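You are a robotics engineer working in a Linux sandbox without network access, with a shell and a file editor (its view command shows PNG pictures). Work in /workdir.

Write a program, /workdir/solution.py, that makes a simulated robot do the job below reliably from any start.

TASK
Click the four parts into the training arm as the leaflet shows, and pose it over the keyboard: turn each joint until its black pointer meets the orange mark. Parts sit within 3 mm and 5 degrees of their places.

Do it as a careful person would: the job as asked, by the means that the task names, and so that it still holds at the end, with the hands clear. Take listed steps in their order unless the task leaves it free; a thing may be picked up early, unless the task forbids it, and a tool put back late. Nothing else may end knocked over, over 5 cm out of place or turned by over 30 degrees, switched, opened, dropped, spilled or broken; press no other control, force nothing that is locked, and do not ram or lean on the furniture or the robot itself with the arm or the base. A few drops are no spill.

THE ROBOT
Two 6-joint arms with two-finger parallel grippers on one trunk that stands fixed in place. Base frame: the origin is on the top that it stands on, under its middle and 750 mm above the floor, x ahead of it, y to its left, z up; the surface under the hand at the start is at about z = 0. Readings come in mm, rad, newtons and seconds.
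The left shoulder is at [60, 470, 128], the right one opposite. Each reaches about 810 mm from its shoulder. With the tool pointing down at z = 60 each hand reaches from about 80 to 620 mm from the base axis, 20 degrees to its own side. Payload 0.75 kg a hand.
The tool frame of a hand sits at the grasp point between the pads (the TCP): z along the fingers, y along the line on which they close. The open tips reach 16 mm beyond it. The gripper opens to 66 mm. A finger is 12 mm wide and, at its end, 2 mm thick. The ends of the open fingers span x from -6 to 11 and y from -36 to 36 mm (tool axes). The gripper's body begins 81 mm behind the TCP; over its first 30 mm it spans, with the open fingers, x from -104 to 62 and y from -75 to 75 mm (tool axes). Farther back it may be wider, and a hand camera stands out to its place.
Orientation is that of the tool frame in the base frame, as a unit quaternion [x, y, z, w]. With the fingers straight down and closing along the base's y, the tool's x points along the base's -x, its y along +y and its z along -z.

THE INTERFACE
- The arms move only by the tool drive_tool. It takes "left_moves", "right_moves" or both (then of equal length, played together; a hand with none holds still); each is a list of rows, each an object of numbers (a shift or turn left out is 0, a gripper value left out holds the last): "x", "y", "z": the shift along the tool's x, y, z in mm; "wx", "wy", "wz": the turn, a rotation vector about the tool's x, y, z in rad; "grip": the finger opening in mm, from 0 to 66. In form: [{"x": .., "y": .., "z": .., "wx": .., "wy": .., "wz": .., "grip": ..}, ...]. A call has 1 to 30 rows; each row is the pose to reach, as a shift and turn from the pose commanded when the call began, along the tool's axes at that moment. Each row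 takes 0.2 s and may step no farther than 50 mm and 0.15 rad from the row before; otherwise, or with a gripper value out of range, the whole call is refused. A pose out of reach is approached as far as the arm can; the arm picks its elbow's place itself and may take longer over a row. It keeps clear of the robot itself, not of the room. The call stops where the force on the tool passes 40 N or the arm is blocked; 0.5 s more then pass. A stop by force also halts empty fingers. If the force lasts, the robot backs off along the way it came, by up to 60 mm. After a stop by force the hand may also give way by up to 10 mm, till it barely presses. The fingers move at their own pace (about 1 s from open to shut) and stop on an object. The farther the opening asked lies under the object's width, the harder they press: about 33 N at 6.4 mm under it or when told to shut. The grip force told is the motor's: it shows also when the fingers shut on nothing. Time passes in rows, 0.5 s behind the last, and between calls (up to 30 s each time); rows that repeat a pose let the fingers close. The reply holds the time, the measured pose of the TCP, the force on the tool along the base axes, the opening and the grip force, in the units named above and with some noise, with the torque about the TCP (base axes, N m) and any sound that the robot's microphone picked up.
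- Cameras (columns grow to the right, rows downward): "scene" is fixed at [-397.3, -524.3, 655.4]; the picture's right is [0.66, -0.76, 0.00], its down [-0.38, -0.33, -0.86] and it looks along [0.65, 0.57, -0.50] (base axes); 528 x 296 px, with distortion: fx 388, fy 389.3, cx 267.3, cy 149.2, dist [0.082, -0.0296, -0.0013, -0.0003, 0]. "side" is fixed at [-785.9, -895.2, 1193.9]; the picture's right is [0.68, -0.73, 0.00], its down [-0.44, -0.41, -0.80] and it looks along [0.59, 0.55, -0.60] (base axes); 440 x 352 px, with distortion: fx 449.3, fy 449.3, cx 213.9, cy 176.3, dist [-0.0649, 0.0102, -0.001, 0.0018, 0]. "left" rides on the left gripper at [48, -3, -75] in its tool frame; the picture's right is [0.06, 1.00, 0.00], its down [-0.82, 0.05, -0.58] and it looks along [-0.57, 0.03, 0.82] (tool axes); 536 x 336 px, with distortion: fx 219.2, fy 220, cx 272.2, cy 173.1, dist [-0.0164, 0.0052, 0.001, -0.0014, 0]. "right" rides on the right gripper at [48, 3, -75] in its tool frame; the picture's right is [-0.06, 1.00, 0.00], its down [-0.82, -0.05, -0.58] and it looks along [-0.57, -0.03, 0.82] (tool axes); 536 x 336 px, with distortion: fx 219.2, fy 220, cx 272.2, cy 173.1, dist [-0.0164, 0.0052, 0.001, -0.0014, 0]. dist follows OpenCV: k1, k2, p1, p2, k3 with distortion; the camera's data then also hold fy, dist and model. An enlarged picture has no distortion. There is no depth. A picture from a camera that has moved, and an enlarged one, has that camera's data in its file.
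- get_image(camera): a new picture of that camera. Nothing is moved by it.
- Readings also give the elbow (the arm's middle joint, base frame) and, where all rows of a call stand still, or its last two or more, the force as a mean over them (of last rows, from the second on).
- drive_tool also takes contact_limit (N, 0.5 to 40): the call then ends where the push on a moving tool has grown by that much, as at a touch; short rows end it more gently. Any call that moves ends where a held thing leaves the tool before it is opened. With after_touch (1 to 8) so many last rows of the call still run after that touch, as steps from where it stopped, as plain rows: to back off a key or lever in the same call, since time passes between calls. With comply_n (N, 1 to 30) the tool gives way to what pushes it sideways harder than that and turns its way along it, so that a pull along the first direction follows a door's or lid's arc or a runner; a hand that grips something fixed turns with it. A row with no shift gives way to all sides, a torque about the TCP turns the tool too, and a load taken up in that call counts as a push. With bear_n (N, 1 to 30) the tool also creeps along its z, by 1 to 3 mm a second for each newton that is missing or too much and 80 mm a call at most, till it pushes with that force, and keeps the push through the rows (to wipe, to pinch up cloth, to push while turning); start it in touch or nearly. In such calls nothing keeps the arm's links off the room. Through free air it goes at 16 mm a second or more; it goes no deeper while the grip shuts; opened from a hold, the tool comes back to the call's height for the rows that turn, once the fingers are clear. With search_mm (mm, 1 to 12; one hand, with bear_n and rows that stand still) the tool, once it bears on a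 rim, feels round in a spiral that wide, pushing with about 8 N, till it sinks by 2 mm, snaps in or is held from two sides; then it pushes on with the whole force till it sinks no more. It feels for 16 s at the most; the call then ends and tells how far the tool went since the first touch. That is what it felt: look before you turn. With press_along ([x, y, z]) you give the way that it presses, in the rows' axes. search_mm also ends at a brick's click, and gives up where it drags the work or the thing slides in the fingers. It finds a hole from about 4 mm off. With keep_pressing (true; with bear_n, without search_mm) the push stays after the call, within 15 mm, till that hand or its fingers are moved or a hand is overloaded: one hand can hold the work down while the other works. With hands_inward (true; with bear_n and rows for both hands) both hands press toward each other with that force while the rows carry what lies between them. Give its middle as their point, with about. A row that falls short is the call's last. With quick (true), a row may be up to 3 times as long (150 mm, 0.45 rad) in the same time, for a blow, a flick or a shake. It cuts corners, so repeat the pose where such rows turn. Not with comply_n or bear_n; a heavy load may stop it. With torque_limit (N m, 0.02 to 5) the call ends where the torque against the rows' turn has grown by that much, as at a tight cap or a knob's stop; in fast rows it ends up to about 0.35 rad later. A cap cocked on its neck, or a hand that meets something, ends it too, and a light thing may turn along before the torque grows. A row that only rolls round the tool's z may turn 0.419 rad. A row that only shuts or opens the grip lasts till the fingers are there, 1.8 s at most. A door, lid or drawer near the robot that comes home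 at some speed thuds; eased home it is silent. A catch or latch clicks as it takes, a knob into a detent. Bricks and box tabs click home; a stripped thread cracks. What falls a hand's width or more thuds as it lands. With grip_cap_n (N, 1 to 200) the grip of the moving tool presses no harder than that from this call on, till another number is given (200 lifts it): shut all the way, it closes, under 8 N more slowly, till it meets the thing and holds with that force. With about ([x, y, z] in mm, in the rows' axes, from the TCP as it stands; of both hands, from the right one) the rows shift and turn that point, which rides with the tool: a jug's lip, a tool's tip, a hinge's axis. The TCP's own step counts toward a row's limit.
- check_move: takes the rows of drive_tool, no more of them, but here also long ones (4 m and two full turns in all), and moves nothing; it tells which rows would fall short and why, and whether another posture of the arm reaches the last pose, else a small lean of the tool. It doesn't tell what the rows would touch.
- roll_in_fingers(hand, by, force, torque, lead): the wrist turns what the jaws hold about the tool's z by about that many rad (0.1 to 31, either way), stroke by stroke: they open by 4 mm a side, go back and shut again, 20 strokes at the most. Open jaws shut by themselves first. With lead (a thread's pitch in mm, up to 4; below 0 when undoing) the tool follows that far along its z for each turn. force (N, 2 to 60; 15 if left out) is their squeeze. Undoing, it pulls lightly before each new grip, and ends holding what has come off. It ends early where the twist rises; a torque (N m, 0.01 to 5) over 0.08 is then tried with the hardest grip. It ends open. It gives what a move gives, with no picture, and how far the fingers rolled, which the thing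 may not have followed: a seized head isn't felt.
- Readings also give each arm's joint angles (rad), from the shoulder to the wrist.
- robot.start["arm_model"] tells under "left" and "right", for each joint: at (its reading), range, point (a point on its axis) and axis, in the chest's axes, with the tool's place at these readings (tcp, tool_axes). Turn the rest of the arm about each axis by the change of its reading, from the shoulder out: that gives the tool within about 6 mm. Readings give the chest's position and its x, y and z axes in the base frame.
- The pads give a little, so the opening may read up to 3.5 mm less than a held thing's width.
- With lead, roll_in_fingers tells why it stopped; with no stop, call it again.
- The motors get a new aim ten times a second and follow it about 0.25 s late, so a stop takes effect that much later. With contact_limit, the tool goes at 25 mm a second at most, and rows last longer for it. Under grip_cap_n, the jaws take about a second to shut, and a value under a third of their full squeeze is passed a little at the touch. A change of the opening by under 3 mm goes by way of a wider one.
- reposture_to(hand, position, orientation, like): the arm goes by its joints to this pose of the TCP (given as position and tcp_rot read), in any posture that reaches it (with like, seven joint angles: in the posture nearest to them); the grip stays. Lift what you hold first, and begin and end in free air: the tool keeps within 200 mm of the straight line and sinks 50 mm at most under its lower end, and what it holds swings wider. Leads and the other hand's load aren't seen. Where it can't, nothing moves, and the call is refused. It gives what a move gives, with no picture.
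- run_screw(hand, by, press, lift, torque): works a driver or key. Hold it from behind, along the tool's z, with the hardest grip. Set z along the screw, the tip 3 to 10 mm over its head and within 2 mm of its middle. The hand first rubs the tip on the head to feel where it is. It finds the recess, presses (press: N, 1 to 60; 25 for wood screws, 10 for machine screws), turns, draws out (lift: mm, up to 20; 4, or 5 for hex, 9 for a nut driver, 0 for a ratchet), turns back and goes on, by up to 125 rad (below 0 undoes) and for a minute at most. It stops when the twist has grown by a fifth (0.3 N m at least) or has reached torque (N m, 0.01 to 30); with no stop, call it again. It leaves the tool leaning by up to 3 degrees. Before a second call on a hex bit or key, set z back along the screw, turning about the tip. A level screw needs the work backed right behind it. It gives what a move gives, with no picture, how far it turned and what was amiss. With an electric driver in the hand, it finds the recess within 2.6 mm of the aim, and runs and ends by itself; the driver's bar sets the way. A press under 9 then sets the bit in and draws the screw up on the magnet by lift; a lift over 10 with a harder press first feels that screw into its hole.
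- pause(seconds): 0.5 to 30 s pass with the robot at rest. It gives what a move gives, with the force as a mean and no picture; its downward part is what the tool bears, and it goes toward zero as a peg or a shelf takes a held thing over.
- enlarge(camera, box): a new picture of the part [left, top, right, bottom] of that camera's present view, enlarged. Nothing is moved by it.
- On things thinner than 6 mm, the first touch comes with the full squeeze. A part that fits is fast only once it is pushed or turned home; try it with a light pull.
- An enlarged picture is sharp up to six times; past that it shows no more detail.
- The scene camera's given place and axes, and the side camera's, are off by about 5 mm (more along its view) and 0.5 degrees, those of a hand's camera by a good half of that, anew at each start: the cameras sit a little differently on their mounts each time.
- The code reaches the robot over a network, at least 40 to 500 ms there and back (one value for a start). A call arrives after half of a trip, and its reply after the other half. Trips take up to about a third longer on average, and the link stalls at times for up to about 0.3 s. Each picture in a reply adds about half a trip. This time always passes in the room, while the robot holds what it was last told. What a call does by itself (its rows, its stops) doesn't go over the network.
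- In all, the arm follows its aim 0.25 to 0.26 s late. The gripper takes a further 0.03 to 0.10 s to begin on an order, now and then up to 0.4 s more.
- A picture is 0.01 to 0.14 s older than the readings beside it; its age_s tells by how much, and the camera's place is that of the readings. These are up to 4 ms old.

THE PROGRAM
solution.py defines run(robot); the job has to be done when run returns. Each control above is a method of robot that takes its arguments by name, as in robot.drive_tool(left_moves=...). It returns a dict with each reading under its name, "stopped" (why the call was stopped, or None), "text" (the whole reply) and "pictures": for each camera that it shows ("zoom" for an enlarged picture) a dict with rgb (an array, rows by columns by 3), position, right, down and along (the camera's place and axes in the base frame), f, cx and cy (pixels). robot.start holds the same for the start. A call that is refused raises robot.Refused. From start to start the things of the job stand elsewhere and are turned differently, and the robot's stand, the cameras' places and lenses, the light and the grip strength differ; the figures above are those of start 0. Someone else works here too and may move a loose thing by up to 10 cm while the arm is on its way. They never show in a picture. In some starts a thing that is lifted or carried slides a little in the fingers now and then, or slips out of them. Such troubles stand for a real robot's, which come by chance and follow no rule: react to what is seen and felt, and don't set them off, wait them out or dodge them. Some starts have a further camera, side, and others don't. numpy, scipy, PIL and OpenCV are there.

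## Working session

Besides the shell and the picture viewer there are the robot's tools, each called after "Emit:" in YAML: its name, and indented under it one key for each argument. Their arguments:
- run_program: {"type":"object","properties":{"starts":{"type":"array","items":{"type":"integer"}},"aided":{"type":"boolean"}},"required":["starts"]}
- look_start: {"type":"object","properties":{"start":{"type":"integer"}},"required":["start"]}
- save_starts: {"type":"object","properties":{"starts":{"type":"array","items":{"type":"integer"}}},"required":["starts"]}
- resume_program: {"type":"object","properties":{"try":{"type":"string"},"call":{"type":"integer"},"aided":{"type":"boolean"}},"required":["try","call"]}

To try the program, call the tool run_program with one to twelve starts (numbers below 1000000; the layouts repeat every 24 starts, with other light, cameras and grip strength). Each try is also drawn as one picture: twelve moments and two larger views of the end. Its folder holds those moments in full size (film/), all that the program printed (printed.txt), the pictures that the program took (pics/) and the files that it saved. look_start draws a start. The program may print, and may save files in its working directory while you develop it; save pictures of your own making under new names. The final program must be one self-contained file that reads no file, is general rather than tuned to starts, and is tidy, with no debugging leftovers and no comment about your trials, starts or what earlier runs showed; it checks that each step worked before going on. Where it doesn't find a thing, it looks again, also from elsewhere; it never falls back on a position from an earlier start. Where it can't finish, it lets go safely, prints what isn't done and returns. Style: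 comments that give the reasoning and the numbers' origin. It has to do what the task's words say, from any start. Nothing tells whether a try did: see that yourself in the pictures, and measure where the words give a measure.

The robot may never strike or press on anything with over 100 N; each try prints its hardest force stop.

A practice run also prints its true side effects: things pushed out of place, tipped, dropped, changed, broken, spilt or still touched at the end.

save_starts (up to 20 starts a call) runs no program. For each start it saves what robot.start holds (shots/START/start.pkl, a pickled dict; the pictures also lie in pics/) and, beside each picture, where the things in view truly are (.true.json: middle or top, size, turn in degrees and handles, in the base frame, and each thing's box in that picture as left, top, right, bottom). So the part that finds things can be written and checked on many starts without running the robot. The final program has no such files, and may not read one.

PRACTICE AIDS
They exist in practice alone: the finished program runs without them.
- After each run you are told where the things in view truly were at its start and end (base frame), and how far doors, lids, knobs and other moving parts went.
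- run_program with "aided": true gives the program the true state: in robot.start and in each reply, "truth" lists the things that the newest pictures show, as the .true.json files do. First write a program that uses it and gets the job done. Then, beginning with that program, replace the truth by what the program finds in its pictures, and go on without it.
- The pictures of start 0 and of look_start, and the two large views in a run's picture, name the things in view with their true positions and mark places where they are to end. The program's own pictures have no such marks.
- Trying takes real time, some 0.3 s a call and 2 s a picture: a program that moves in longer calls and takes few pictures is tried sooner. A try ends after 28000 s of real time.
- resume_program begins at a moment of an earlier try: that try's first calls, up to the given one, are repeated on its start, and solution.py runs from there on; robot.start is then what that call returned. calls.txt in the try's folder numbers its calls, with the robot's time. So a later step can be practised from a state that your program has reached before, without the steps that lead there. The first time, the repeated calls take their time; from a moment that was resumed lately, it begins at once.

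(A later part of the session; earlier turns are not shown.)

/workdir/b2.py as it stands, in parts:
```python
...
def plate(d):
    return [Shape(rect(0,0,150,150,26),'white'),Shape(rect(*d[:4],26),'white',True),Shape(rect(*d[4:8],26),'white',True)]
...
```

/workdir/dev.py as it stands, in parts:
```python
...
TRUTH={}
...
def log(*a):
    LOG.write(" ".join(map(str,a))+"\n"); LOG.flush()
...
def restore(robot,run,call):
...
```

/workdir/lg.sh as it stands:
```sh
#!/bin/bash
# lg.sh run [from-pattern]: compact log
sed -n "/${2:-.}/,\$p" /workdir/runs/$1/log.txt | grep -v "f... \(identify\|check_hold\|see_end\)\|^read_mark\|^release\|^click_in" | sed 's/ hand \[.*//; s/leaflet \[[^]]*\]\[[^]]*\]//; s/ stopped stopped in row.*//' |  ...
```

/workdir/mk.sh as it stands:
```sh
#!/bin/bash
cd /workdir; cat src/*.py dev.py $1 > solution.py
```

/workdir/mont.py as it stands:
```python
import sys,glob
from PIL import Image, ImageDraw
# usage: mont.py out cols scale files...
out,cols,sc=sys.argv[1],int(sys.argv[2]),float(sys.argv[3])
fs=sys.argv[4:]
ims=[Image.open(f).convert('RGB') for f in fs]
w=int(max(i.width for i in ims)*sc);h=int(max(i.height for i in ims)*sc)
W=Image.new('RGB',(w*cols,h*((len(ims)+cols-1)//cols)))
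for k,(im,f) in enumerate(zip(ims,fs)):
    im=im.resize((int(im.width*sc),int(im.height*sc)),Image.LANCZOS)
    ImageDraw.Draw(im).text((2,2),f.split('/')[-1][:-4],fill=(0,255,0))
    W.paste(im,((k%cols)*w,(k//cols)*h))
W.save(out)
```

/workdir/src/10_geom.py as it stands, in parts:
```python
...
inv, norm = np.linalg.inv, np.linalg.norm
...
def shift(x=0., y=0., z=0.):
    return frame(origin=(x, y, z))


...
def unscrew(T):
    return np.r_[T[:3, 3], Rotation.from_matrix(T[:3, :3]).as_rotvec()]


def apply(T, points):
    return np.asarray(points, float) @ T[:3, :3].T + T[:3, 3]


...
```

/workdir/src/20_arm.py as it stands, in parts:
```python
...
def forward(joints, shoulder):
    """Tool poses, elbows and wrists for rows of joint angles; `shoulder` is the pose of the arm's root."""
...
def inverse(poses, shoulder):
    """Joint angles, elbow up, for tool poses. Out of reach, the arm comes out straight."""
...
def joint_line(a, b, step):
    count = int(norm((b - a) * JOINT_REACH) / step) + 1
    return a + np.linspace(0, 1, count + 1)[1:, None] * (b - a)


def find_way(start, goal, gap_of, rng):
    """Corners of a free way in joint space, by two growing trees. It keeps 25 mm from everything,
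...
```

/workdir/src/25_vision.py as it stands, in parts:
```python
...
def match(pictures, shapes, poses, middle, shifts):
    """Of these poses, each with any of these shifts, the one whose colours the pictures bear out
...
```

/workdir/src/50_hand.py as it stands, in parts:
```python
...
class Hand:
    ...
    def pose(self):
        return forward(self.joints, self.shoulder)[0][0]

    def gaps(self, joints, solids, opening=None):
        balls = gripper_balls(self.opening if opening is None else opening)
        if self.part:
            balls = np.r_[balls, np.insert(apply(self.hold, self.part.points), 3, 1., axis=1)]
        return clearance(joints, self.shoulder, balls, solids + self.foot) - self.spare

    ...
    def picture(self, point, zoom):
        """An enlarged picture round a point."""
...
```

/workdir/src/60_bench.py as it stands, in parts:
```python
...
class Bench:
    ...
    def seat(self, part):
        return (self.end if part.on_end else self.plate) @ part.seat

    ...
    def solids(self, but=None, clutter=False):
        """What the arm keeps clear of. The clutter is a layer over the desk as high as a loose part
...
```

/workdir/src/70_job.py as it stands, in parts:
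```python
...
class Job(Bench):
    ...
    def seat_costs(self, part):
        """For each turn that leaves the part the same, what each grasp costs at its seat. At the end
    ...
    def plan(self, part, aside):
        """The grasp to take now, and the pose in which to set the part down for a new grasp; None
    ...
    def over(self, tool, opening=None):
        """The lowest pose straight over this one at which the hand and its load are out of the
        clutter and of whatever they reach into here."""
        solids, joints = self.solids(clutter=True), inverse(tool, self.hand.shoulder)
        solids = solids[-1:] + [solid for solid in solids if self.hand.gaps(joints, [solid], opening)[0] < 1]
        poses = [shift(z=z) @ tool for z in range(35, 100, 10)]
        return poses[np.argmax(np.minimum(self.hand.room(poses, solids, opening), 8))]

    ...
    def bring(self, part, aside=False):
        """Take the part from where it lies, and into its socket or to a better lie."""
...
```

```bash
cd /workdir; R=runs/048_start23; grep -n "check_hold\|f0[34][0-9]" $R/log.txt | sed -n 1,40p | cut -c1-150 | sed -n 8,30p; sed -n 140,180p $R/calls.txt | tr '\n' ';' | cut -c1-1200; python3 mont.py v/a.png 3 0.8 $R/f03[6-9]*.jpg $R/f04[0-7]*.jpg
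```

```text
60:check_hold() c112-113 t297 -> None [-3.2  0.1 33.8] y89.7 t164.6
65:  f036 inspect 0.75 [-0.37, -0.26, 0.38, 0.15, -0.01, -0.44] [34, 35]
69:  f037 pick 0.93 [0.14, -0.83, -0.4, 0.04, 0.02, 0.18] [36]
70:  f038 check_hold 0.78 [-0.12, 0.02, 0.22, 0.59, -0.05, 0.07] [37]
71:  f039 check_hold 0.78 [-0.13, 0.02, 0.26, 0.57, -0.01, 0.06] [37]
72:check_hold() c139-140 t349 -> None [-5.4 -0.2 32.5] y90.3 t160.0
74:  f040 check_hold 0.77 [0.09, 0.05, -0.23, -0.3, -0.65, -0.14] [38]
75:  f041 check_hold 0.77 [0.03, 0.06, -0.29, -0.34, -1.11, -0.16] [38]
76:check_hold() c142-143 t357 -> None [-5.6  0.  32.2] y90.2 t159.4
77:  f042 check_hold 0.32 [2.66, 0.3, 0.06, 0.08, -0.53, 0.02] [39]
78:  f043 check_hold 0.33 [1.63, 0.31, 3.71, -0.04, -0.12, 0.03] [39]
79:check_hold() c158-159 t396 -> None [-4.   0.3 35.9] y90.2 t159.3
80:  f044 check_hold 0.31 [-0.29, -0.12, -0.04, 0.14, 0.04, -0.37] [40]
81:  f045 check_hold 0.33 [0.45, 0.19, -1.29, 0.25, 2.34, -0.34] [40]
82:check_hold() c173-174 t431 -> None [-4.3  0.2 35.8] y89.8 t159.3
84:  f046 check_hold 0.31 [-0.29, -0.15, -0.05, -0.13, 0.07, 0.25] [41]
85:  f047 check_hold 0.32 [-0.33, -0.23, -0.22, -0.07, -0.56, 0.27] [41]
86:check_hold() c183-184 t467 -> None [-4.6  0.1 35.8] y90.1 t159.4
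91:  f048 identify 0.19 [3.9, 1.3, -4.76, -0.24, -0.11, 4.81] [42, 43]
92:  f049 identify 0.19 [-0.97, 0.27, -0.36, 0.76, -0.77, -3.95] [42, 43]
359:  f233 check_hold 0.71 [2.24, 0.15, -0.37, 0.2, 4.6, -0.17] [199]
360:  f234 check_hold 0.78 [2.56, 0.09, -1.18, 0.38, 5.21, -0.1] [199]
361:check_hold() c669-670 t1937 -> None [-9.6  0.  28.3] y-89.8 t144.9
140 349.0 s enlarge;141 354.6 s drive_tool;142 357.3 s drive_tool;143 357.5 s enlarge;144 359.9 s drive_tool;145 361.0 s drive_tool;146 363.1 s drive_tool;147 364.8 s drive_tool;148 366.5 s drive_tool;149 368.0 s drive_tool;150 369.5 s drive_tool;151 370.8 s drive_tool;152 372.1 s drive_tool;153 373.4 s drive_tool;154 374.4 s drive_tool;155 375.5 s drive_tool;156 376.6 s drive_tool;157 393.5 s drive_tool;158 395.8 s drive_tool;159 396.0 s enlarge;160 398.0 s drive_tool;161 399.5 s drive_tool;162 401.4 s drive_tool;163 402.9 s drive_tool;164 404.0 s drive_tool;165 405.1 s drive_tool;166 406.1 s drive_tool;167 407.2 s drive_tool;168 408.3 s drive_tool;169 409.4 s drive_tool;170 410.5 s drive_tool;171 411.6 s drive_tool;172 428.9 s drive_tool;173 431.2 s drive_tool;174 431.4 s enlarge;175 433.5 s drive_tool;176 434.8 s drive_tool;177 436.9 s drive_tool;178 454.5 s drive_tool;179 456.9 s drive_tool;180 458.1 s pause;
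```

View /workdir/v/a.png

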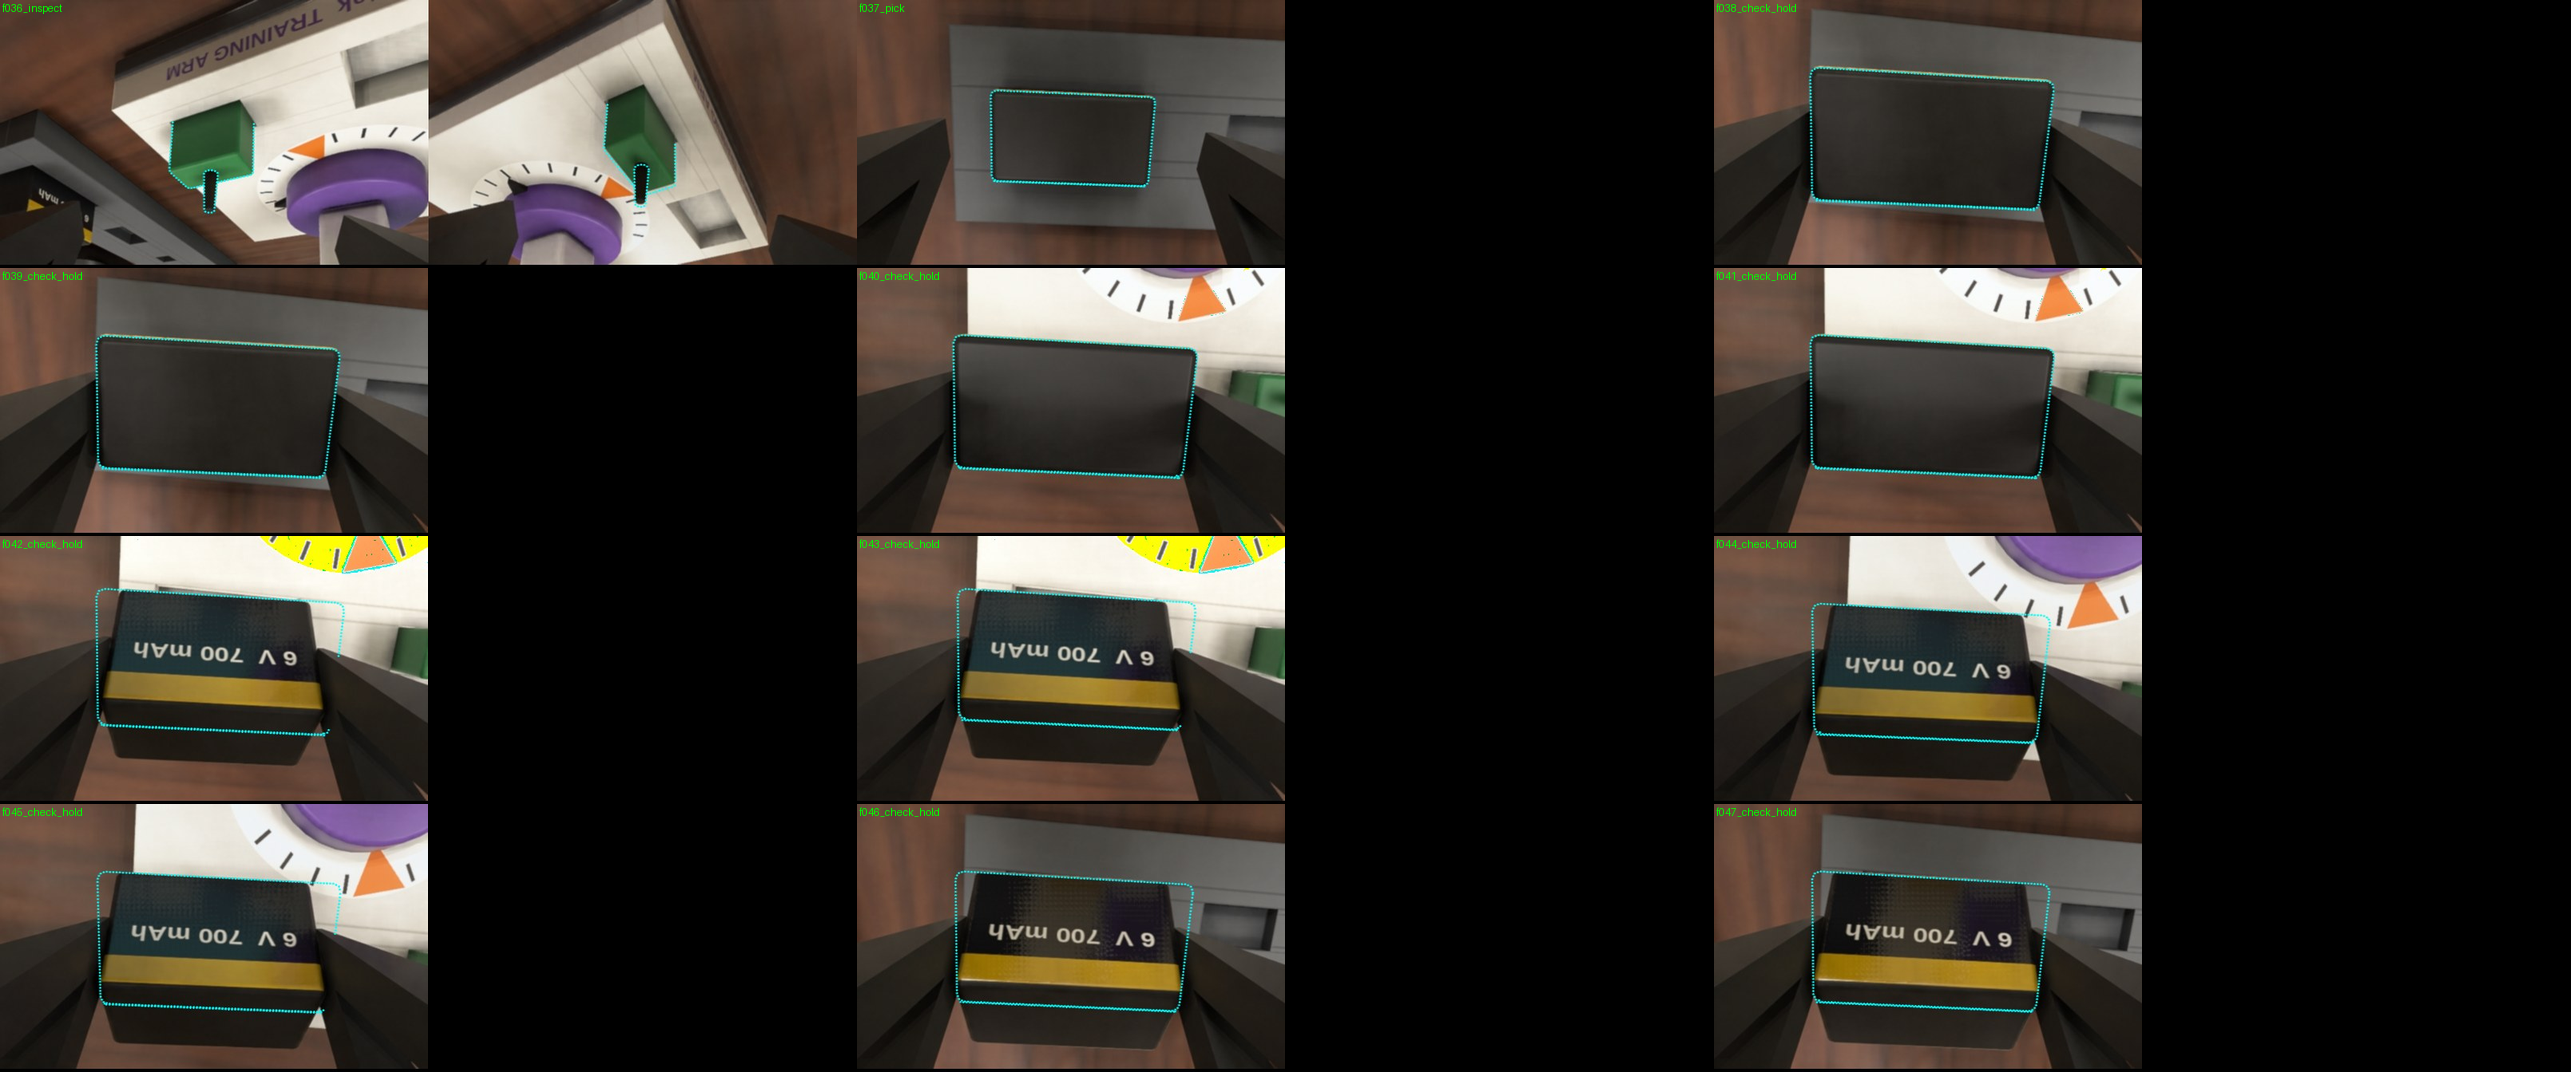

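```bash
cd /workdir; ./lg.sh 048_start12 '^plan(radio' 150 | head -30; grep "f0[34][0-9] check" runs/048_start12/log.txt | head -12;  grep "^get_bear" runs/048_*/log.txt | cut -c1-130; R=runs/048_start12; sed -n 104,130p $R/calls.txt | tr '\n' ';' | sed 's/drive_tool//g'; python3 mont.py v/a.png 4 0.7 $R/f03[3-9]_[cp]*.jpg $R/f04[0-2]_[cp]*.jpg
```

```text
plan(radio, False) c86-86 t268 -> (366, None)
  f031 pick 0.99 [0.52, 0.42, 0.07, 0.12, -0.09, 0.6] [31]
check_hold() c103-104 t304 -> None [-1.7  0.5 25.8] y-179.9 t165.1
pick(radio, 366) c86-104 t304 -> True
check_hold() c106-107 t313 -> None [-1.6  0.5 25.8] y180.0 t165.2
check_hold() c113-114 t343 -> None [-1.6  0.4 25.7] y180.0 t165.2
   !! c123 short 21 mm 2.1 deg; q0 [-1.37, 0.2, 1.99, 0.02, 1.2, 0.2] goal [-1.37, 0.11, 1.91, 0.02, 1.38, 0.2] now [-1.33, 0.13, 1.92, 0.04, 1.36, 0.
check_hold() c123-124 t377 -> None [-1.6  0.1 25.7] y179.8 t165.3
press_in(radio, [0. 0. 0.] y180.0 t0.0) c104-129 t406 STUCK the radio receiver doesn't click in
check_hold() c133-134 t417 -> None [-1.8  0.1 25.7] y179.9 t165.1
   !! c144 short 21 mm 2.2 deg; q0 [-0.84, 0.88, 0.88, -0.27, 1.4, -1.41] goal [-0.84, 0.84, 0.76, -0.27, 1.55, -1.45] now [-0.84, 0.86, 0.79, -0.26, 
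put([392.5  13.2  -0.9] y36.1 t0.1) c131-144 t438 -> None
free_hand() c129-144 t438 -> None
identify(radio, [393.2  13.5  17.5]) c144-153 t466 -> True [391.1  15.9  -0.8] y35.8 t0.3 | receiver [387.0, 13.0, 25.0][36.0, 0]
plan(radio, False) c153-153 t466 -> (364, None)
  f048 pick 0.92 [-0.49, 0.27, 0.2, 0.05, 0.0, 0.39] [40]
check_hold() c167-168 t497 -> None [-0.7  0.1 27.9] y180.0 t170.0
pick(radio, 364) c153-168 t497 -> True
check_hold() c170-171 t506 -> None [-5.5  0.1 32.4] y179.8 t164.4
check_hold() c185-186 t546 -> None [ 1.6  0.1 36.2] y179.8 t176.7
   ** t559.7 heard: snap
   ** t559.7
press_in(radio, [0. 0. 0.] y180.0 t0.0) c168-195 t563 -> None
  f055 inspect 0.94 [0.54, 0.52, -0.05, 0.13, -0.28, 0.07] [44, 45]
inspect(radio) c195-201 t581 -> -0.05
persist(., radio) c86-201 t581 -> None
plan(battery, False) c201-201 t581 -> (65, None)
  f056 pick 0.95 [0.4, 0.12, -0.14, -0.03, 0.02, -0.07] [46]
   !! c217 short 21 mm 2.1 deg; q0 [-1.31, 0.71, 1.19, -0.38, 1.31, -1.36] goal [-1.31, 0.64, 1.06, -0.36, 1.5, -1.44] now [-1.31, 0.67, 1.09, -0.37, 
check_hold() c217-218 t613 -> None [-5.9 -0.3 31.8] y90.1 t159.3
  f032 check_hold 0.86 [0.47, -0.17, -0.25, -0.21, 0.09, 0.13] [32]
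  f033 check_hold 0.86 [0.54, -0.19, -0.38, -0.2, 0.03, 0.19] [32]
  f034 check_hold 0.77 [0.05, 0.02, -0.08, 0.13, 0.11, -0.12] [33]
  f035 check_hold 0.77 [0.1, 0.0, -0.14, 0.14, 0.11, -0.08] [33]
  f036 check_hold 0.67 [0.04, -0.03, -0.09, 0.44, -0.03, 0.1] [34]
  f037 check_hold 0.73 [0.05, -0.03, -0.16, 0.42, -0.08, 0.12] [34]
  f038 check_hold 0.81 [0.05, -0.01, 0.02, 0.75, 0.01, -0.0] [35]
  f039 check_hold 0.81 [0.05, -0.01, 0.03, 0.76, 0.02, -0.0] [35]
  f040 check_hold 0.79 [-0.19, -0.01, 0.06, 0.0, -0.17, 0.16] [36]
  f041 check_hold 0.79 [-0.21, -0.01, 0.08, -0.0, -0.16, 0.16] [36]
  f049 check_hold 0.85 [-0.71, 0.1, -0.25, 0.09, -0.16, -0.29] [41]
runs/048_start1015/log.txt:get_bearings() c2-33 t87 -> None [171.9 262.1   0. ] y0.3 t0.0 [ 90.1   2.2  45.  -38. ] marks [ 15.  6
runs/048_start12/log.txt:get_bearings() c2-38 t106 -> None [172.7 211.5   0. ] y0.2 t0.0 [ 90.1  -0.   44.9 -44.2] marks [ 15.  60
runs/048_start15/log.txt:get_bearings() c2-38 t87 -> None [171. 162.   0.] y0.5 t0.0 [ 89.8   0.1  44.9 -44.6] marks [ 15.  60. -4
runs/048_start18/log.txt:get_bearings() c2-37 t90 -> None [172.4 208.6   0. ] y-0.2 t0.0 [ 89.8   0.1  44.9 -44.7] marks [ 15.  60
runs/048_start19/log.txt:get_bearings() c2-40 t105 -> None [175.  211.5   0. ] y0.3 t0.0 [ 89.9   0.1  44.9 -44.5] marks [ 15.  60
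runs/048_start22/log.txt:get_bearings() c2-36 t96 -> None [166.1 261.8   0. ] y0.4 t0.0 [ 90.3   2.5  44.9 -37.3] marks [ 15.  60.
runs/048_start23/log.txt:get_bearings() c2-38 t97 -> None [182.5 162.2   0. ] y0.7 t0.0 [ 89.6  -0.1  44.8 -44.4] marks [ 15.  60.
104 304.9 s enlarge;105 310.5 s ;106 313.3 s ;107 313.7 s enlarge;108 316.6 s ;109 318.1 s ;110 320.3 s ;111 321.6 s ;112 339.9 s ;113 342.9 s ;114 343.4 s enlarge;115 346.0 s ;116 347.6 s ;117 349.9 s ;118 351.7 s ;119 353.2 s ;120 354.6 s ;121 355.9 s ;122 374.3 s ;123 377.4 s ;124 377.8 s enlarge;125 380.6 s ;126 382.1 s ;127 384.5 s ;128 402.8 s ;129 405.8 s ;130 407.2 s pause;
```

View /workdir/v/a.png

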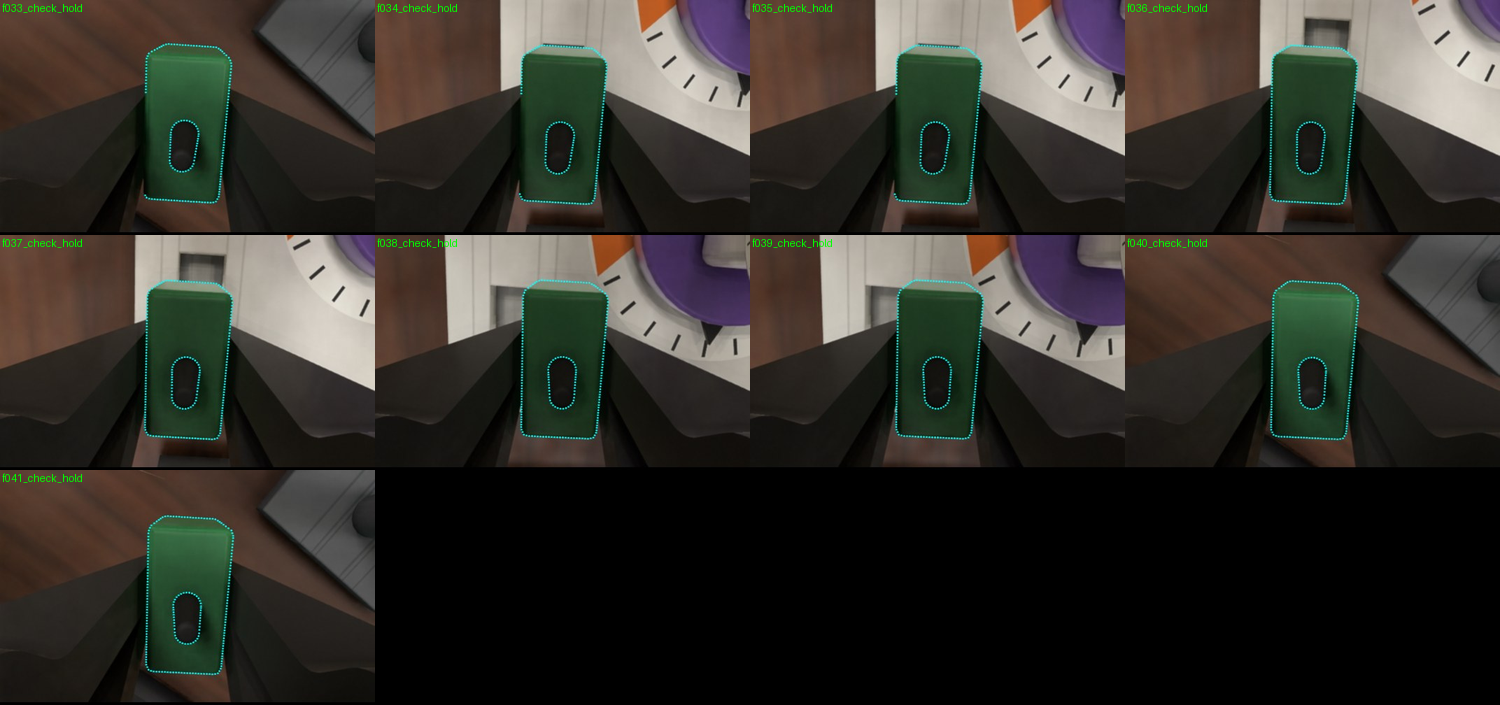

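```bash
cd /workdir; cat > x3.py <<'EOF'
RUN,CALL,PART=%s
def _run(robot):
    job=restore(robot.r,RUN,CALL); part=job.parts[PART]; h=job.hand
    _d0=Hand.drive; on=[0]
    def d(self,joints,grip=None,**o):
        r=_d0(self,joints,grip,**o)
        if on[0] and self.part:
            rel=inv(job.seat(part)@shift(z=part.depth)@on[1])@self.pose@self.hold
            self.picture(apply(self.pose@self.hold,part.middle),2.5)
            t=TRUTH.get(part.name); a=TRUTH.get('training arm')
            log('   c%%d'%%NCALL[0],'foot in plate axes',job.plate[:3,:3].T@(job.seat(part)@on[1])[:3,:3]@rel[:3,3],np.degrees(unscrew(rel)[3:]),'F',self.force,'| true',t['centre'],t['yaw'],t['tilt'],t['foot_top_z'],r['stopped'] and r['stopped'][:110],r['text'].split('time_s')[0][-200:].replace('\n',' ') if o else '')
        return r
    Hand.drive=d
    pi=job.press_in
    def press_in(part,spin):
        on[:]=[1,spin]; pi(part,spin)
    job.press_in=press_in
    try: job.bring(part)
    except Stuck as e: log('STUCK',e)
EOF
python3 -c "open('x3a.py','w').write(open('x3.py').read()%\"'048_start12',86,0\")"; ./mk.sh x3a.py
```

```text
(no output)
```

Emit:
resume_program:
  try: "048_start12"
  call: 86
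  aided: true

```text
start 12: the program ran to its end; ended at 409 s after 68 calls; force stops 0; side effects: none; picture: runs/049_start12/film.png
truly, at the start (base frame, mm): battery pack middle [112.0, -49.0, 18.0], turned -81.0 degrees; radio receiver middle [388.0, 10.0, 25.0], turned 36.0 degrees; signal lamp middle [371.0, 241.0, 16.0], turned -49.0 degrees; stylus middle [330.0, 55.0, 63.0], turned 0.0 degrees; usb stick middle [372.0, -192.0, 154.0], turned -177.0 degrees; left mouse button middle [322.0, -44.0, 23.0], slid to -0.0 (shut 0.0, open 1.0); computer power button middle [387.0, -197.0, 317.0], slid to -0.0 (shut 0.0, open 1.0); eject button middle [388.0, -222.0, 255.0], slid to -0.0 (shut 0.0, open 1.0); scroll wheel middle [325.0, -59.0, 22.0], turned to -0.0 degrees (shut 0.0, open 360.0); right mouse button middle [318.0, -73.0, 23.0], slid to -0.0 (shut 0.0, open 1.0); training arm elbow middle [192.0, 274.0, 166.0], turned to 45.0 degrees (shut -75.0, open 45.0); training arm shoulder middle [192.0, 210.0, 196.0], turned to 0.0 degrees (shut -30.0, open 75.0); disc tray middle [451.0, -214.0, 262.0], slid to 0.0 (shut 0.0, open 130.0); mouse middle [295.0, -55.0, 18.0], turned -98.0 degrees; training arm wrist middle [192.0, 348.0, 145.0], turned to -45.0 degrees (shut -75.0, open 75.0); keypad point key middle [469.0, 21.0, 20.0], slid to -0.0 (shut 0.0, open 4.0)
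truly, at the end (base frame, mm): battery pack middle [112.0, -49.0, 18.0], turned -81.0 degrees; radio receiver middle [120.0, 168.0, 39.0], turned -90.0 degrees; signal lamp middle [371.0, 241.0, 16.0], turned -49.0 degrees; stylus middle [330.0, 55.0, 63.0], turned 0.0 degrees; training arm turret middle [192.0, 210.0, 68.0], turned to 90.0 degrees (shut -45.0, open 135.0); training arm middle [170.0, 210.0, 13.0], turned -90.0 degrees; training arm shoulder middle [192.0, 210.0, 196.0], turned to 0.1 degrees (shut -30.0, open 75.0); training arm elbow middle [192.0, 274.0, 166.0], turned to 45.0 degrees (shut -75.0, open 45.0); arm kit rack middle [230.0, 55.0, 40.0], turned 0.0 degrees; training arm wrist middle [192.0, 348.0, 145.0], turned to -44.9 degrees (shut -75.0, open 75.0); training arm leaflet middle [265.0, -285.0, 115.0], turned -90.0 degrees; mouse middle [295.0, -55.0, 18.0], turned -98.0 degrees; eject button middle [388.0, -222.0, 255.0], slid to -0.0 (shut 0.0, open 1.0); computer power button middle [387.0, -197.0, 317.0], slid to -0.0 (shut 0.0, open 1.0); right mouse button middle [318.0, -73.0, 23.0], slid to -0.0 (shut 0.0, open 1.0); usb stick middle [372.0, -192.0, 154.0], turned -177.0 degrees
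truly, parts that move: left mouse button slides from 0 (shut) to 1 (open) mm: -0 at the start, -0 to -0 on the way, -0 at the end; computer power button slides from 0 (shut) to 1 (open) mm: -0 at the start, -0 to -0 on the way, -0 at the end; eject button slides from 0 (shut) to 1 (open) mm: -0 at the start, -0 to -0 on the way, -0 at the end; scroll wheel turns from 0 (shut) to 360 (open) degrees: -0 at the start, -0 to -0 on the way, -0 at the end; right mouse button slides from 0 (shut) to 1 (open) mm: -0 at the start, -0 to -0 on the way, -0 at the end; training arm elbow turns from -75 (shut) to 45 (open) degrees: 45 at the start, 45 to 45 on the way, 45 at the end; training arm shoulder turns from -30 (shut) to 75 (open) degrees: 0 at the start, -0.5 to 0.1 on the way, 0.1 at the end; disc tray slides from 0 (shut) to 130 (open) mm: 0 at the start, 0 to 0 on the way, 0 at the end
```

```bash
cd /workdir; ./lg.sh 049_start12 . 330;  python3 -c "open('x3a.py','w').write(open('x3.py').read()%\"'048_start23',128,1\")"; ./mk.sh x3a.py
```

```text
plan(radio, False) c88-88 t263 -> (366, None)
  f001 pick 1.00 [0.49, 0.18, 0.03, 0.15, -0.13, 0.44] [1]
   !! c112 short 20 mm 2.1 deg; q0 [-0.84, 0.91, 0.81, -0.27, 1.45, -1.44] goal [-0.84, 0.89, 0.64, -0.27, 1.64, -1.49] now [-0.84, 0.91, 0.67, -0.27, 1.62, -1.49] 
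check_hold() c112-113 t309 -> None [-1.8  0.1 27.5] y-179.9 t163.0
pick(radio, 366) c88-113 t309 -> True
   c115 foot in plate axes [ 106.5 -138.3   99.4] [  1.3 -18.3  45.2] F [ 1.6 -4.3 -0.3] | true [222.0, 37.0, 150.0] -44.0 16 [121.0, 178.0] None 
   c117 foot in plate axes [ 3.7 -0.2 47.3] [ 0.7 -0.2  0.4] F [ 0.1 -3.6  0.2] | true [123.0, 169.0, 99.0] -90.0 2 [74.0, 125.0] None 
check_hold() c117-118 t318 -> None [-0.4  0.1 27.3] y179.8 t165.0
   c120 foot in plate axes [ 0.3 -0.5 18. ] [ 0.4 -0.8 -0.2] F [ 1.3 -0.7  0.9] | true [120.0, 168.0, 69.0] -90.0 1 [44.0, 94.0] None 
   c122 foot in plate axes [-2.1 -0.4 11.1] [-0.3 -0.2 -0.5] F [-1.4 -0.3  0.5] | true [118.0, 168.0, 62.0] -91.0 0 [37.0, 87.0] None 
   c124 foot in plate axes [-1.5  0.  11.1] [-0.2 -0.2 -0.5] F [ 0.1 -0.4  1. ] | true [118.0, 169.0, 62.0] -91.0 0 [37.0, 87.0] None 
   c126 foot in plate axes [ 0.6 -0.6  3.5] [-0.1 -0.2 -0.4] F [1.  0.1 1.3] | true [120.0, 168.0, 55.0] -91.0 0 [29.0, 80.0] None 
   c128 foot in plate axes [0.4 0.6 1.2] [-0.1 -0.2 -0.4] F [-0.9 -0.2  0.8] | true [120.0, 169.0, 52.0] -91.0 0 [27.0, 77.0] None 
   ** t349.1
   c130 foot in plate axes [ -0.2   0.2 -11.1] [ 0.1 -1.6 -0.3] F [1.1 0.  3.2] | true [119.0, 169.0, 40.0] -90.0 1 [15.0, 65.0] stopped in row 3 (left hand): it sank and bears again, or is held from two sides; the commanded pose is now th 
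   c132 foot in plate axes [-0.1  3.1 38.4] [ 0.1 -0.6  0.2] F [-0.2 -0.3 -2.2] | true [119.0, 171.0, 90.0] -90.0 0 [65.0, 115.0] None 
check_hold() c132-133 t353 -> None [-0.3  0.  27.4] y179.6 t166.1
   c135 foot in plate axes [ 1.1 -5.4 21.3] [ 0.3 -1.5  0. ] F [0.5 0.  1.5] | true [121.0, 164.0, 72.0] -90.0 2 [47.0, 98.0] None 
   c137 foot in plate axes [ 0.6 -1.6 12. ] [-0.  -0.1  0. ] F [ 0.3 -0.4  0.4] | true [120.0, 167.0, 63.0] -90.0 1 [38.0, 88.0] None 
   c139 foot in plate axes [-0.1  0.5  0.9] [-0.2  0.  -0.2] F [0.8 0.  0.7] | true [119.0, 169.0, 52.0] -90.0 0 [27.0, 77.0] None 
   ** t380.2
   c141 foot in plate axes [ -0.4   0.3 -11.4] [-0.6 -1.6 -0.3] F [0.8 0.6 3.3] | true [120.0, 169.0, 39.0] -90.0 1 [14.0, 65.0] stopped in row 3 (left hand): it sank and bears again, or is held from two sides; the commanded pose is now th 
   c143 foot in plate axes [-0.5  3.4 37.9] [-0.4 -0.5 -0.1] F [ 0.  -1.5 -1.9] | true [119.0, 172.0, 89.0] -90.0 1 [63.0, 114.0] None 
check_hold() c143-144 t384 -> None [ 0.1  0.1 27.5] y179.6 t167.3
   c146 foot in plate axes [ 0.9 -7.1 20.7] [ 0.  -1.6 -0.2] F [-0.2  0.4  1.5] | true [121.0, 162.0, 72.0] -90.0 2 [46.0, 97.0] None 
   c148 foot in plate axes [ 0.4  0.4 12.6] [-0.1 -0.3 -0.4] F [-0.9 -0.7  1.3] | true [120.0, 169.0, 63.0] -90.0 0 [38.0, 88.0] None 
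   c150 foot in plate axes [0.  0.5 1.2] [-0.2 -0.2 -0.4] F [ 0.4 -0.7  1.2] | true [120.0, 169.0, 52.0] -91.0 0 [27.0, 77.0] None 
   ** t404.3 heard: snap
   ** t404.3
   c152 foot in plate axes [ -0.3   0.2 -11.1] [ 0.5 -1.1 -0. ] F [ 1.1 -0.7  0.9] | true [119.0, 169.0, 39.0] -90.0 1 [14.0, 65.0] stopped in row 3 (left hand): it sank and bears again, or is held from two sides; the commanded pose is now th 
press_in(radio, [0. 0. 0.] y180.0 t0.0) c113-154 t409 -> None
real 132 s pack [112.0, -49.0, 18.0][-81.0, 0] receiver [120.0, 168.0, 39.0][-90.0, 0] lamp [371.0, 241.0, 16.0][-49.0, 0] stylus [330.0, 55.0, 63.0][0.0, 0] turret [90.0] arm [170.0, 210.0, 13.0][-90.0, 0] shoulder [0.1]  elbow [45.0] wrist [-44.9]
```

Emit:
resume_program:
  try: "048_start23"
  call: 128
  aided: true

```text
start 23: the program ran to its end; ended at 381 s after 39 calls; force stops 0; side effects: none; picture: runs/050_start23/film.png
truly, at the start (base frame, mm): battery pack middle [146.0, -7.0, 25.0], turned -2.0 degrees; radio receiver middle [274.0, 111.0, 25.0], turned 95.0 degrees; signal lamp middle [387.0, 116.0, 16.0], turned -177.0 degrees; stylus middle [328.0, -12.0, 63.0], turned -2.0 degrees; training arm wrist middle [192.0, 298.0, 145.0], turned to -45.0 degrees (shut -75.0, open 75.0); training arm elbow middle [192.0, 224.0, 166.0], turned to 45.0 degrees (shut -75.0, open 45.0); left mouse button middle [322.0, -94.0, 23.0], slid to -0.0 (shut 0.0, open 1.0); scroll wheel middle [325.0, -109.0, 22.0], turned to -0.0 degrees (shut 0.0, open 360.0); right mouse button middle [318.0, -123.0, 23.0], slid to -0.0 (shut 0.0, open 1.0); training arm shoulder middle [192.0, 160.0, 196.0], turned to 0.0 degrees (shut -30.0, open 75.0); usb stick middle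 [372.0, -242.0, 154.0], turned -177.0 degrees; mouse middle [295.0, -105.0, 18.0], turned -98.0 degrees; keypad point key middle [469.0, -29.0, 20.0], slid to -0.0 (shut 0.0, open 4.0); keypad zero key middle [468.0, -1.0, 20.0], slid to -0.0 (shut 0.0, open 4.0); keypad enter key middle [479.0, -48.0, 21.0], slid to -0.0 (shut 0.0, open 4.0); right arrow key middle [467.0, 32.0, 20.0], slid to -0.0 (shut 0.0, open 4.0)
truly, at the end (base frame, mm): battery pack middle [120.0, 196.0, 32.0], turned -90.0 degrees; radio receiver middle [120.0, 118.0, 39.0], turned -91.0 degrees; signal lamp middle [387.0, 116.0, 16.0], turned -177.0 degrees; stylus middle [328.0, -12.0, 63.0], turned -3.0 degrees; training arm turret middle [192.0, 160.0, 68.0], turned to 90.0 degrees (shut -45.0, open 135.0); training arm middle [170.0, 160.0, 13.0], turned -90.0 degrees; training arm elbow middle [192.0, 224.0, 166.0], turned to 45.0 degrees (shut -75.0, open 45.0); training arm wrist middle [192.0, 298.0, 145.0], turned to -44.9 degrees (shut -75.0, open 75.0); training arm shoulder middle [192.0, 160.0, 196.0], turned to 0.1 degrees (shut -30.0, open 75.0); arm kit rack middle [228.0, -7.0, 40.0], turned -3.0 degrees; training arm leaflet middle [265.0, -335.0, 115.0], turned -90.0 degrees; computer power button middle [387.0, -247.0, 317.0], slid to -0.0 (shut 0.0, open 1.0); disc tray middle [451.0, -264.0, 262.0], slid to 0.0 (shut 0.0, open 130.0); fan lead middle [285.0, 462.0, 20.0]; fan lead middle [328.0, 438.0, 19.0]; fan lead middle [324.0, 456.0, 6.0]
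truly, parts that move: training arm wrist turns from -75 (shut) to 75 (open) degrees: -45 at the start, -45 to -44.9 on the way, -44.9 at the end; training arm elbow turns from -75 (shut) to 45 (open) degrees: 45 at the start, 45 to 45 on the way, 45 at the end; left mouse button slides from 0 (shut) to 1 (open) mm: -0 at the start, -0 to -0 on the way, -0 at the end; scroll wheel turns from 0 (shut) to 360 (open) degrees: -0 at the start, -0 to -0 on the way, -0 at the end; right mouse button slides from 0 (shut) to 1 (open) mm: -0 at the start, -0 to -0 on the way, -0 at the end; training arm shoulder turns from -30 (shut) to 75 (open) degrees: 0 at the start, 0 to 0.1 on the way, 0.1 at the end; keypad point key slides from 0 (shut) to 4 (open) mm: -0 at the start, -0 to -0 on the way, -0 at the end; keypad zero key slides from 0 (shut) to 4 (open) mm: -0 at the start, -0 to -0 on the way, -0 at the end
```

```bash
cd /workdir; ./lg.sh 050_start23 . 330 | head -40
```

```text
plan(battery, False) c130-130 t325 -> (65, None)
  f001 pick 0.85 [0.33, -0.68, -0.34, -0.04, 0.03, 0.09] [1]
check_hold() c147-148 t355 -> None [-5.5 -0.  32.5] y90.0 t160.3
pick(battery, 65) c130-148 t355 -> True
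   c150 foot in plate axes [ -10.  -144.4  297. ] [ -1.  -41.3   9.9] F [ 1.  -1.4  0.7] | true [110.0, 64.0, 335.0] -78.0 42 [304.0, 366.0] None 
   c152 foot in plate axes [-2.  -3.1 43.3] [ 0.5  0.3 -1.2] F [-0.7 -3.  -0.1] | true [119.0, 193.0, 87.0] -91.0 1 [69.0, 106.0] None 
check_hold() c152-153 t364 -> None [-5.7 -0.  32.2] y90.0 t159.6
   c155 foot in plate axes [ 1.   1.5 15.3] [-0.3 -0.3  0.2] F [-0.4 -0.5  0.3] | true [122.0, 198.0, 59.0] -90.0 1 [41.0, 77.0] None 
   c157 foot in plate axes [ 2.5  0.7 11.3] [ 0.1 -0.1  0.6] F [ 0.3 -0.7  0.8] | true [123.0, 197.0, 55.0] -89.0 1 [36.0, 73.0] None 
   c159 foot in plate axes [ 0.1  1.  10.9] [-0.1 -0.1  0.3] F [-0.5 -0.3 -1.1] | true [121.0, 197.0, 54.0] -90.0 1 [36.0, 73.0] None 
   c161 foot in plate axes [-0.  -1.6  4.1] [-0.1 -0.1  0. ] F [ 0.5 -0.7  1. ] | true [121.0, 195.0, 48.0] -90.0 1 [29.0, 66.0] None 
   c163 foot in plate axes [-0.1  0.8  1. ] [-0.2 -0.1 -0.1] F [ 0.3 -1.  -0.2] | true [121.0, 197.0, 45.0] -90.0 1 [26.0, 63.0] None 
   ** t377.6 heard: snap
   ** t377.6
   c165 foot in plate axes [ -1.   -0.2 -11.3] [ 0.1 -0.5 -0.3] F [-0.8 -0.7  3. ] | true [120.0, 196.0, 32.0] -90.0 1 [14.0, 51.0] stopped in row 3 (left hand): it sank and bears again, or is held from two sides; the commanded pose is now th 
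press_in(battery, [0. 0. 0.] y180.0 t0.0) c148-167 t381 -> None
real 49 s pack [120.0, 196.0, 32.0][-90.0, 1] receiver [120.0, 118.0, 39.0][-91.0, 0] lamp [387.0, 116.0, 16.0][-177.0, 0] stylus [328.0, -12.0, 63.0][-3.0, 0] turret [90.0] arm [170.0, 160.0, 13.0][-90.0, 0] shoulder [0.1] elbow [45.0] wrist [-44.9] 
```

```bash
cd /workdir; python3 - <<'EOF'
import glob,re,collections,numpy as np
S=collections.defaultdict(list)
for f in sorted(glob.glob('runs/04[3578]_*/log.txt')):
    part=None; last=[]
    for l in open(f):
        m=re.match(r'plan\((\w+)',l)
        if m: part=m[1]
        m=re.match(r'  f(\d+) check_hold ([\d.]+)',l)
        if m: last.append((float(m[2]),m[1]))
        if l.startswith('check_hold') and last: S[part].append((max(last)[0],f.split('/')[1],last[0][1])); last=[]
for p,v in S.items():
    v.sort(); print(p,len(v),'median',v[len(v)//2][0],v[:9])
EOF
cat > q7.py <<'EOF'
from oj import *
import time
def ways(b,part,k,pose0,pose1,n=5):
    h=b.hand; h.part=part; h.hold=inv(part.grasps[k]); h.opening=part.widths[k]
    h.read=pose0@part.grasps[k]
    A=b.over(pose0@part.grasps[k]); B=b.over(pose1@part.grasps[k]); sol=b.solids(clutter=True)
    for s in range(n):
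        t=time.time()
        w=find_way(inverse(A,h.shoulder)[0],inverse(B,h.shoulder)[0],lambda q:h.gaps(q,sol),np.random.default_rng(s))
        Q=np.vstack([joint_line(a,c,10) for a,c in zip(w,w[1:])]); P=apply(np.eye(4),(forward(Q,h.shoulder)[0]@h.hold)[:,:3,3])
        print('  corners',len(w),'len %.0f'%norm(np.diff(P,axis=0),axis=1).sum(),'zmax %.0f'%P[:,2].max(),'x %.0f..%.0f'%(P[:,0].min(),P[:,0].max()),'gap %.0f'%h.gaps(Q,sol).min(),'%.1fs'%(time.time()-t))
    h.part=None
for run,call,i in (('048_start23',128,1),('048_start12',86,0),('048_start12',201,1),('045_start10',228,2),('045_start10',340,3),('048_start22',None,1)):
    if call is None: call=int(re.search(r'plan\(battery, False\) c(\d+)',open('runs/%s/log.txt'%run).read())[1])
    b=job(run,call); part=b.parts[i]; k,st=b.plan(part,False); spin=part.turns[np.argmin(b.seat_costs(part)[:,k])]
    print(run,part.name,part.pose[:3,3]); ways(b,part,k,part.pose,shift(z=part.depth+35*part.on_end)@b.seat(part)@spin,4)
EOF
python3 q7.py
```

```text
radio 46 median 0.74 [(0.54, '048_start1015', '043'), (0.55, '043_start21', '034'), (0.56, '043_start2', '034'), (0.57, '043_start10', '034'), (0.57, '045_start10', '034'), (0.58, '045_start1024', '034'), (0.58, '045_start21', '034'), (0.59, '043_start11', '032'), (0.59, '043_start6', '034')]
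battery 70 median 0.77 [(0.32, '048_start23', '046'), (0.33, '048_start23', '042'), (0.33, '048_start23', '044'), (0.37, '043_start2', '040'), (0.41, '043_start2', '042'), (0.42, '043_start2', '044'), (0.45, '043_start21', '040'), (0.46, '043_start8', '060'), (0.47, '048_start23', '285')]
signal 61 median 0.79 [(0.57, '043_start21', '048'), (0.6, '043_start21', '050'), (0.66, '045_start21', '076'), (0.71, '048_start1015', '071'), (0.72, '043_start5', '057'), (0.72, '048_start1015', '077'), (0.73, '045_start1024', '069'), (0.74, '043_start5', '079'), (0.74, '045_start10', '048')]
stylus 32 median 0.86 [(0.65, '045_start1024', '082'), (0.69, '048_start12', '094'), (0.75, '043_start2', '082'), (0.76, '043_start5', '097'), (0.77, '048_start22', '091'), (0.78, '045_start11', '119'), (0.78, '045_start28', '075'), (0.78, '048_start19', '064'), (0.79, '043_start8', '084')]
048_start23 battery pack [160.55  -4.82   6.3 ]
  corners 4 len 675 zmax 320 x 74..198 gap 14 0.2s
  corners 3 len 398 zmax 200 x 54..159 gap 14 0.3s
  corners 3 len 600 zmax 332 x 98..159 gap 14 0.3s
  corners 4 len 386 zmax 161 x 124..160 gap 14 0.3s
048_start12 radio receiver [391.98  12.72  -1.  ]
  corners 3 len 345 zmax 122 x 123..386 gap 13 0.1s
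  corners 3 len 374 zmax 125 x 123..391 gap 15 0.1s
  corners 3 len 462 zmax 217 x 123..390 gap 13 0.1s
  corners 3 len 466 zmax 178 x 123..391 gap 14 0.1s
048_start12 battery pack [116.29 -46.64  -0.5 ]
  corners 3 len 462 zmax 233 x 59..123 gap 14 0.1s
  corners 4 len 381 zmax 143 x 95..155 gap 14 0.1s
  corners 3 len 574 zmax 312 x 77..123 gap 14 0.2s
  corners 4 len 488 zmax 186 x 44..191 gap 14 0.2s
045_start10 signal lamp [378.55  18.4   -0.95]
  corners 2 len 304 zmax 213 x 384..462 gap 23 0.0s
  corners 2 len 304 zmax 213 x 384..462 gap 23 0.0s
  corners 2 len 304 zmax 213 x 384..462 gap 23 0.0s
  corners 2 len 304 zmax 213 x 384..462 gap 23 0.0s
045_start10 stylus [292.45  49.45  19.61]
  corners 2 len 329 zmax 207 x 299..485 gap 4 0.0s
  corners 2 len 329 zmax 207 x 299..485 gap 4 0.0s
  corners 2 len 329 zmax 207 x 299..485 gap 4 0.0s
  corners 2 len 329 zmax 207 x 299..485 gap 4 0.0s
048_start22 battery pack [145.91  -4.35   0.24]
  corners 3 len 446 zmax 194 x 29..144 gap 10 0.1s
  corners 3 len 438 zmax 169 x 29..144 gap 11 0.3s
  corners 3 len 548 zmax 281 x 70..144 gap 13 0.2s
  corners 3 len 473 zmax 219 x 96..146 gap 11 0.2s
```

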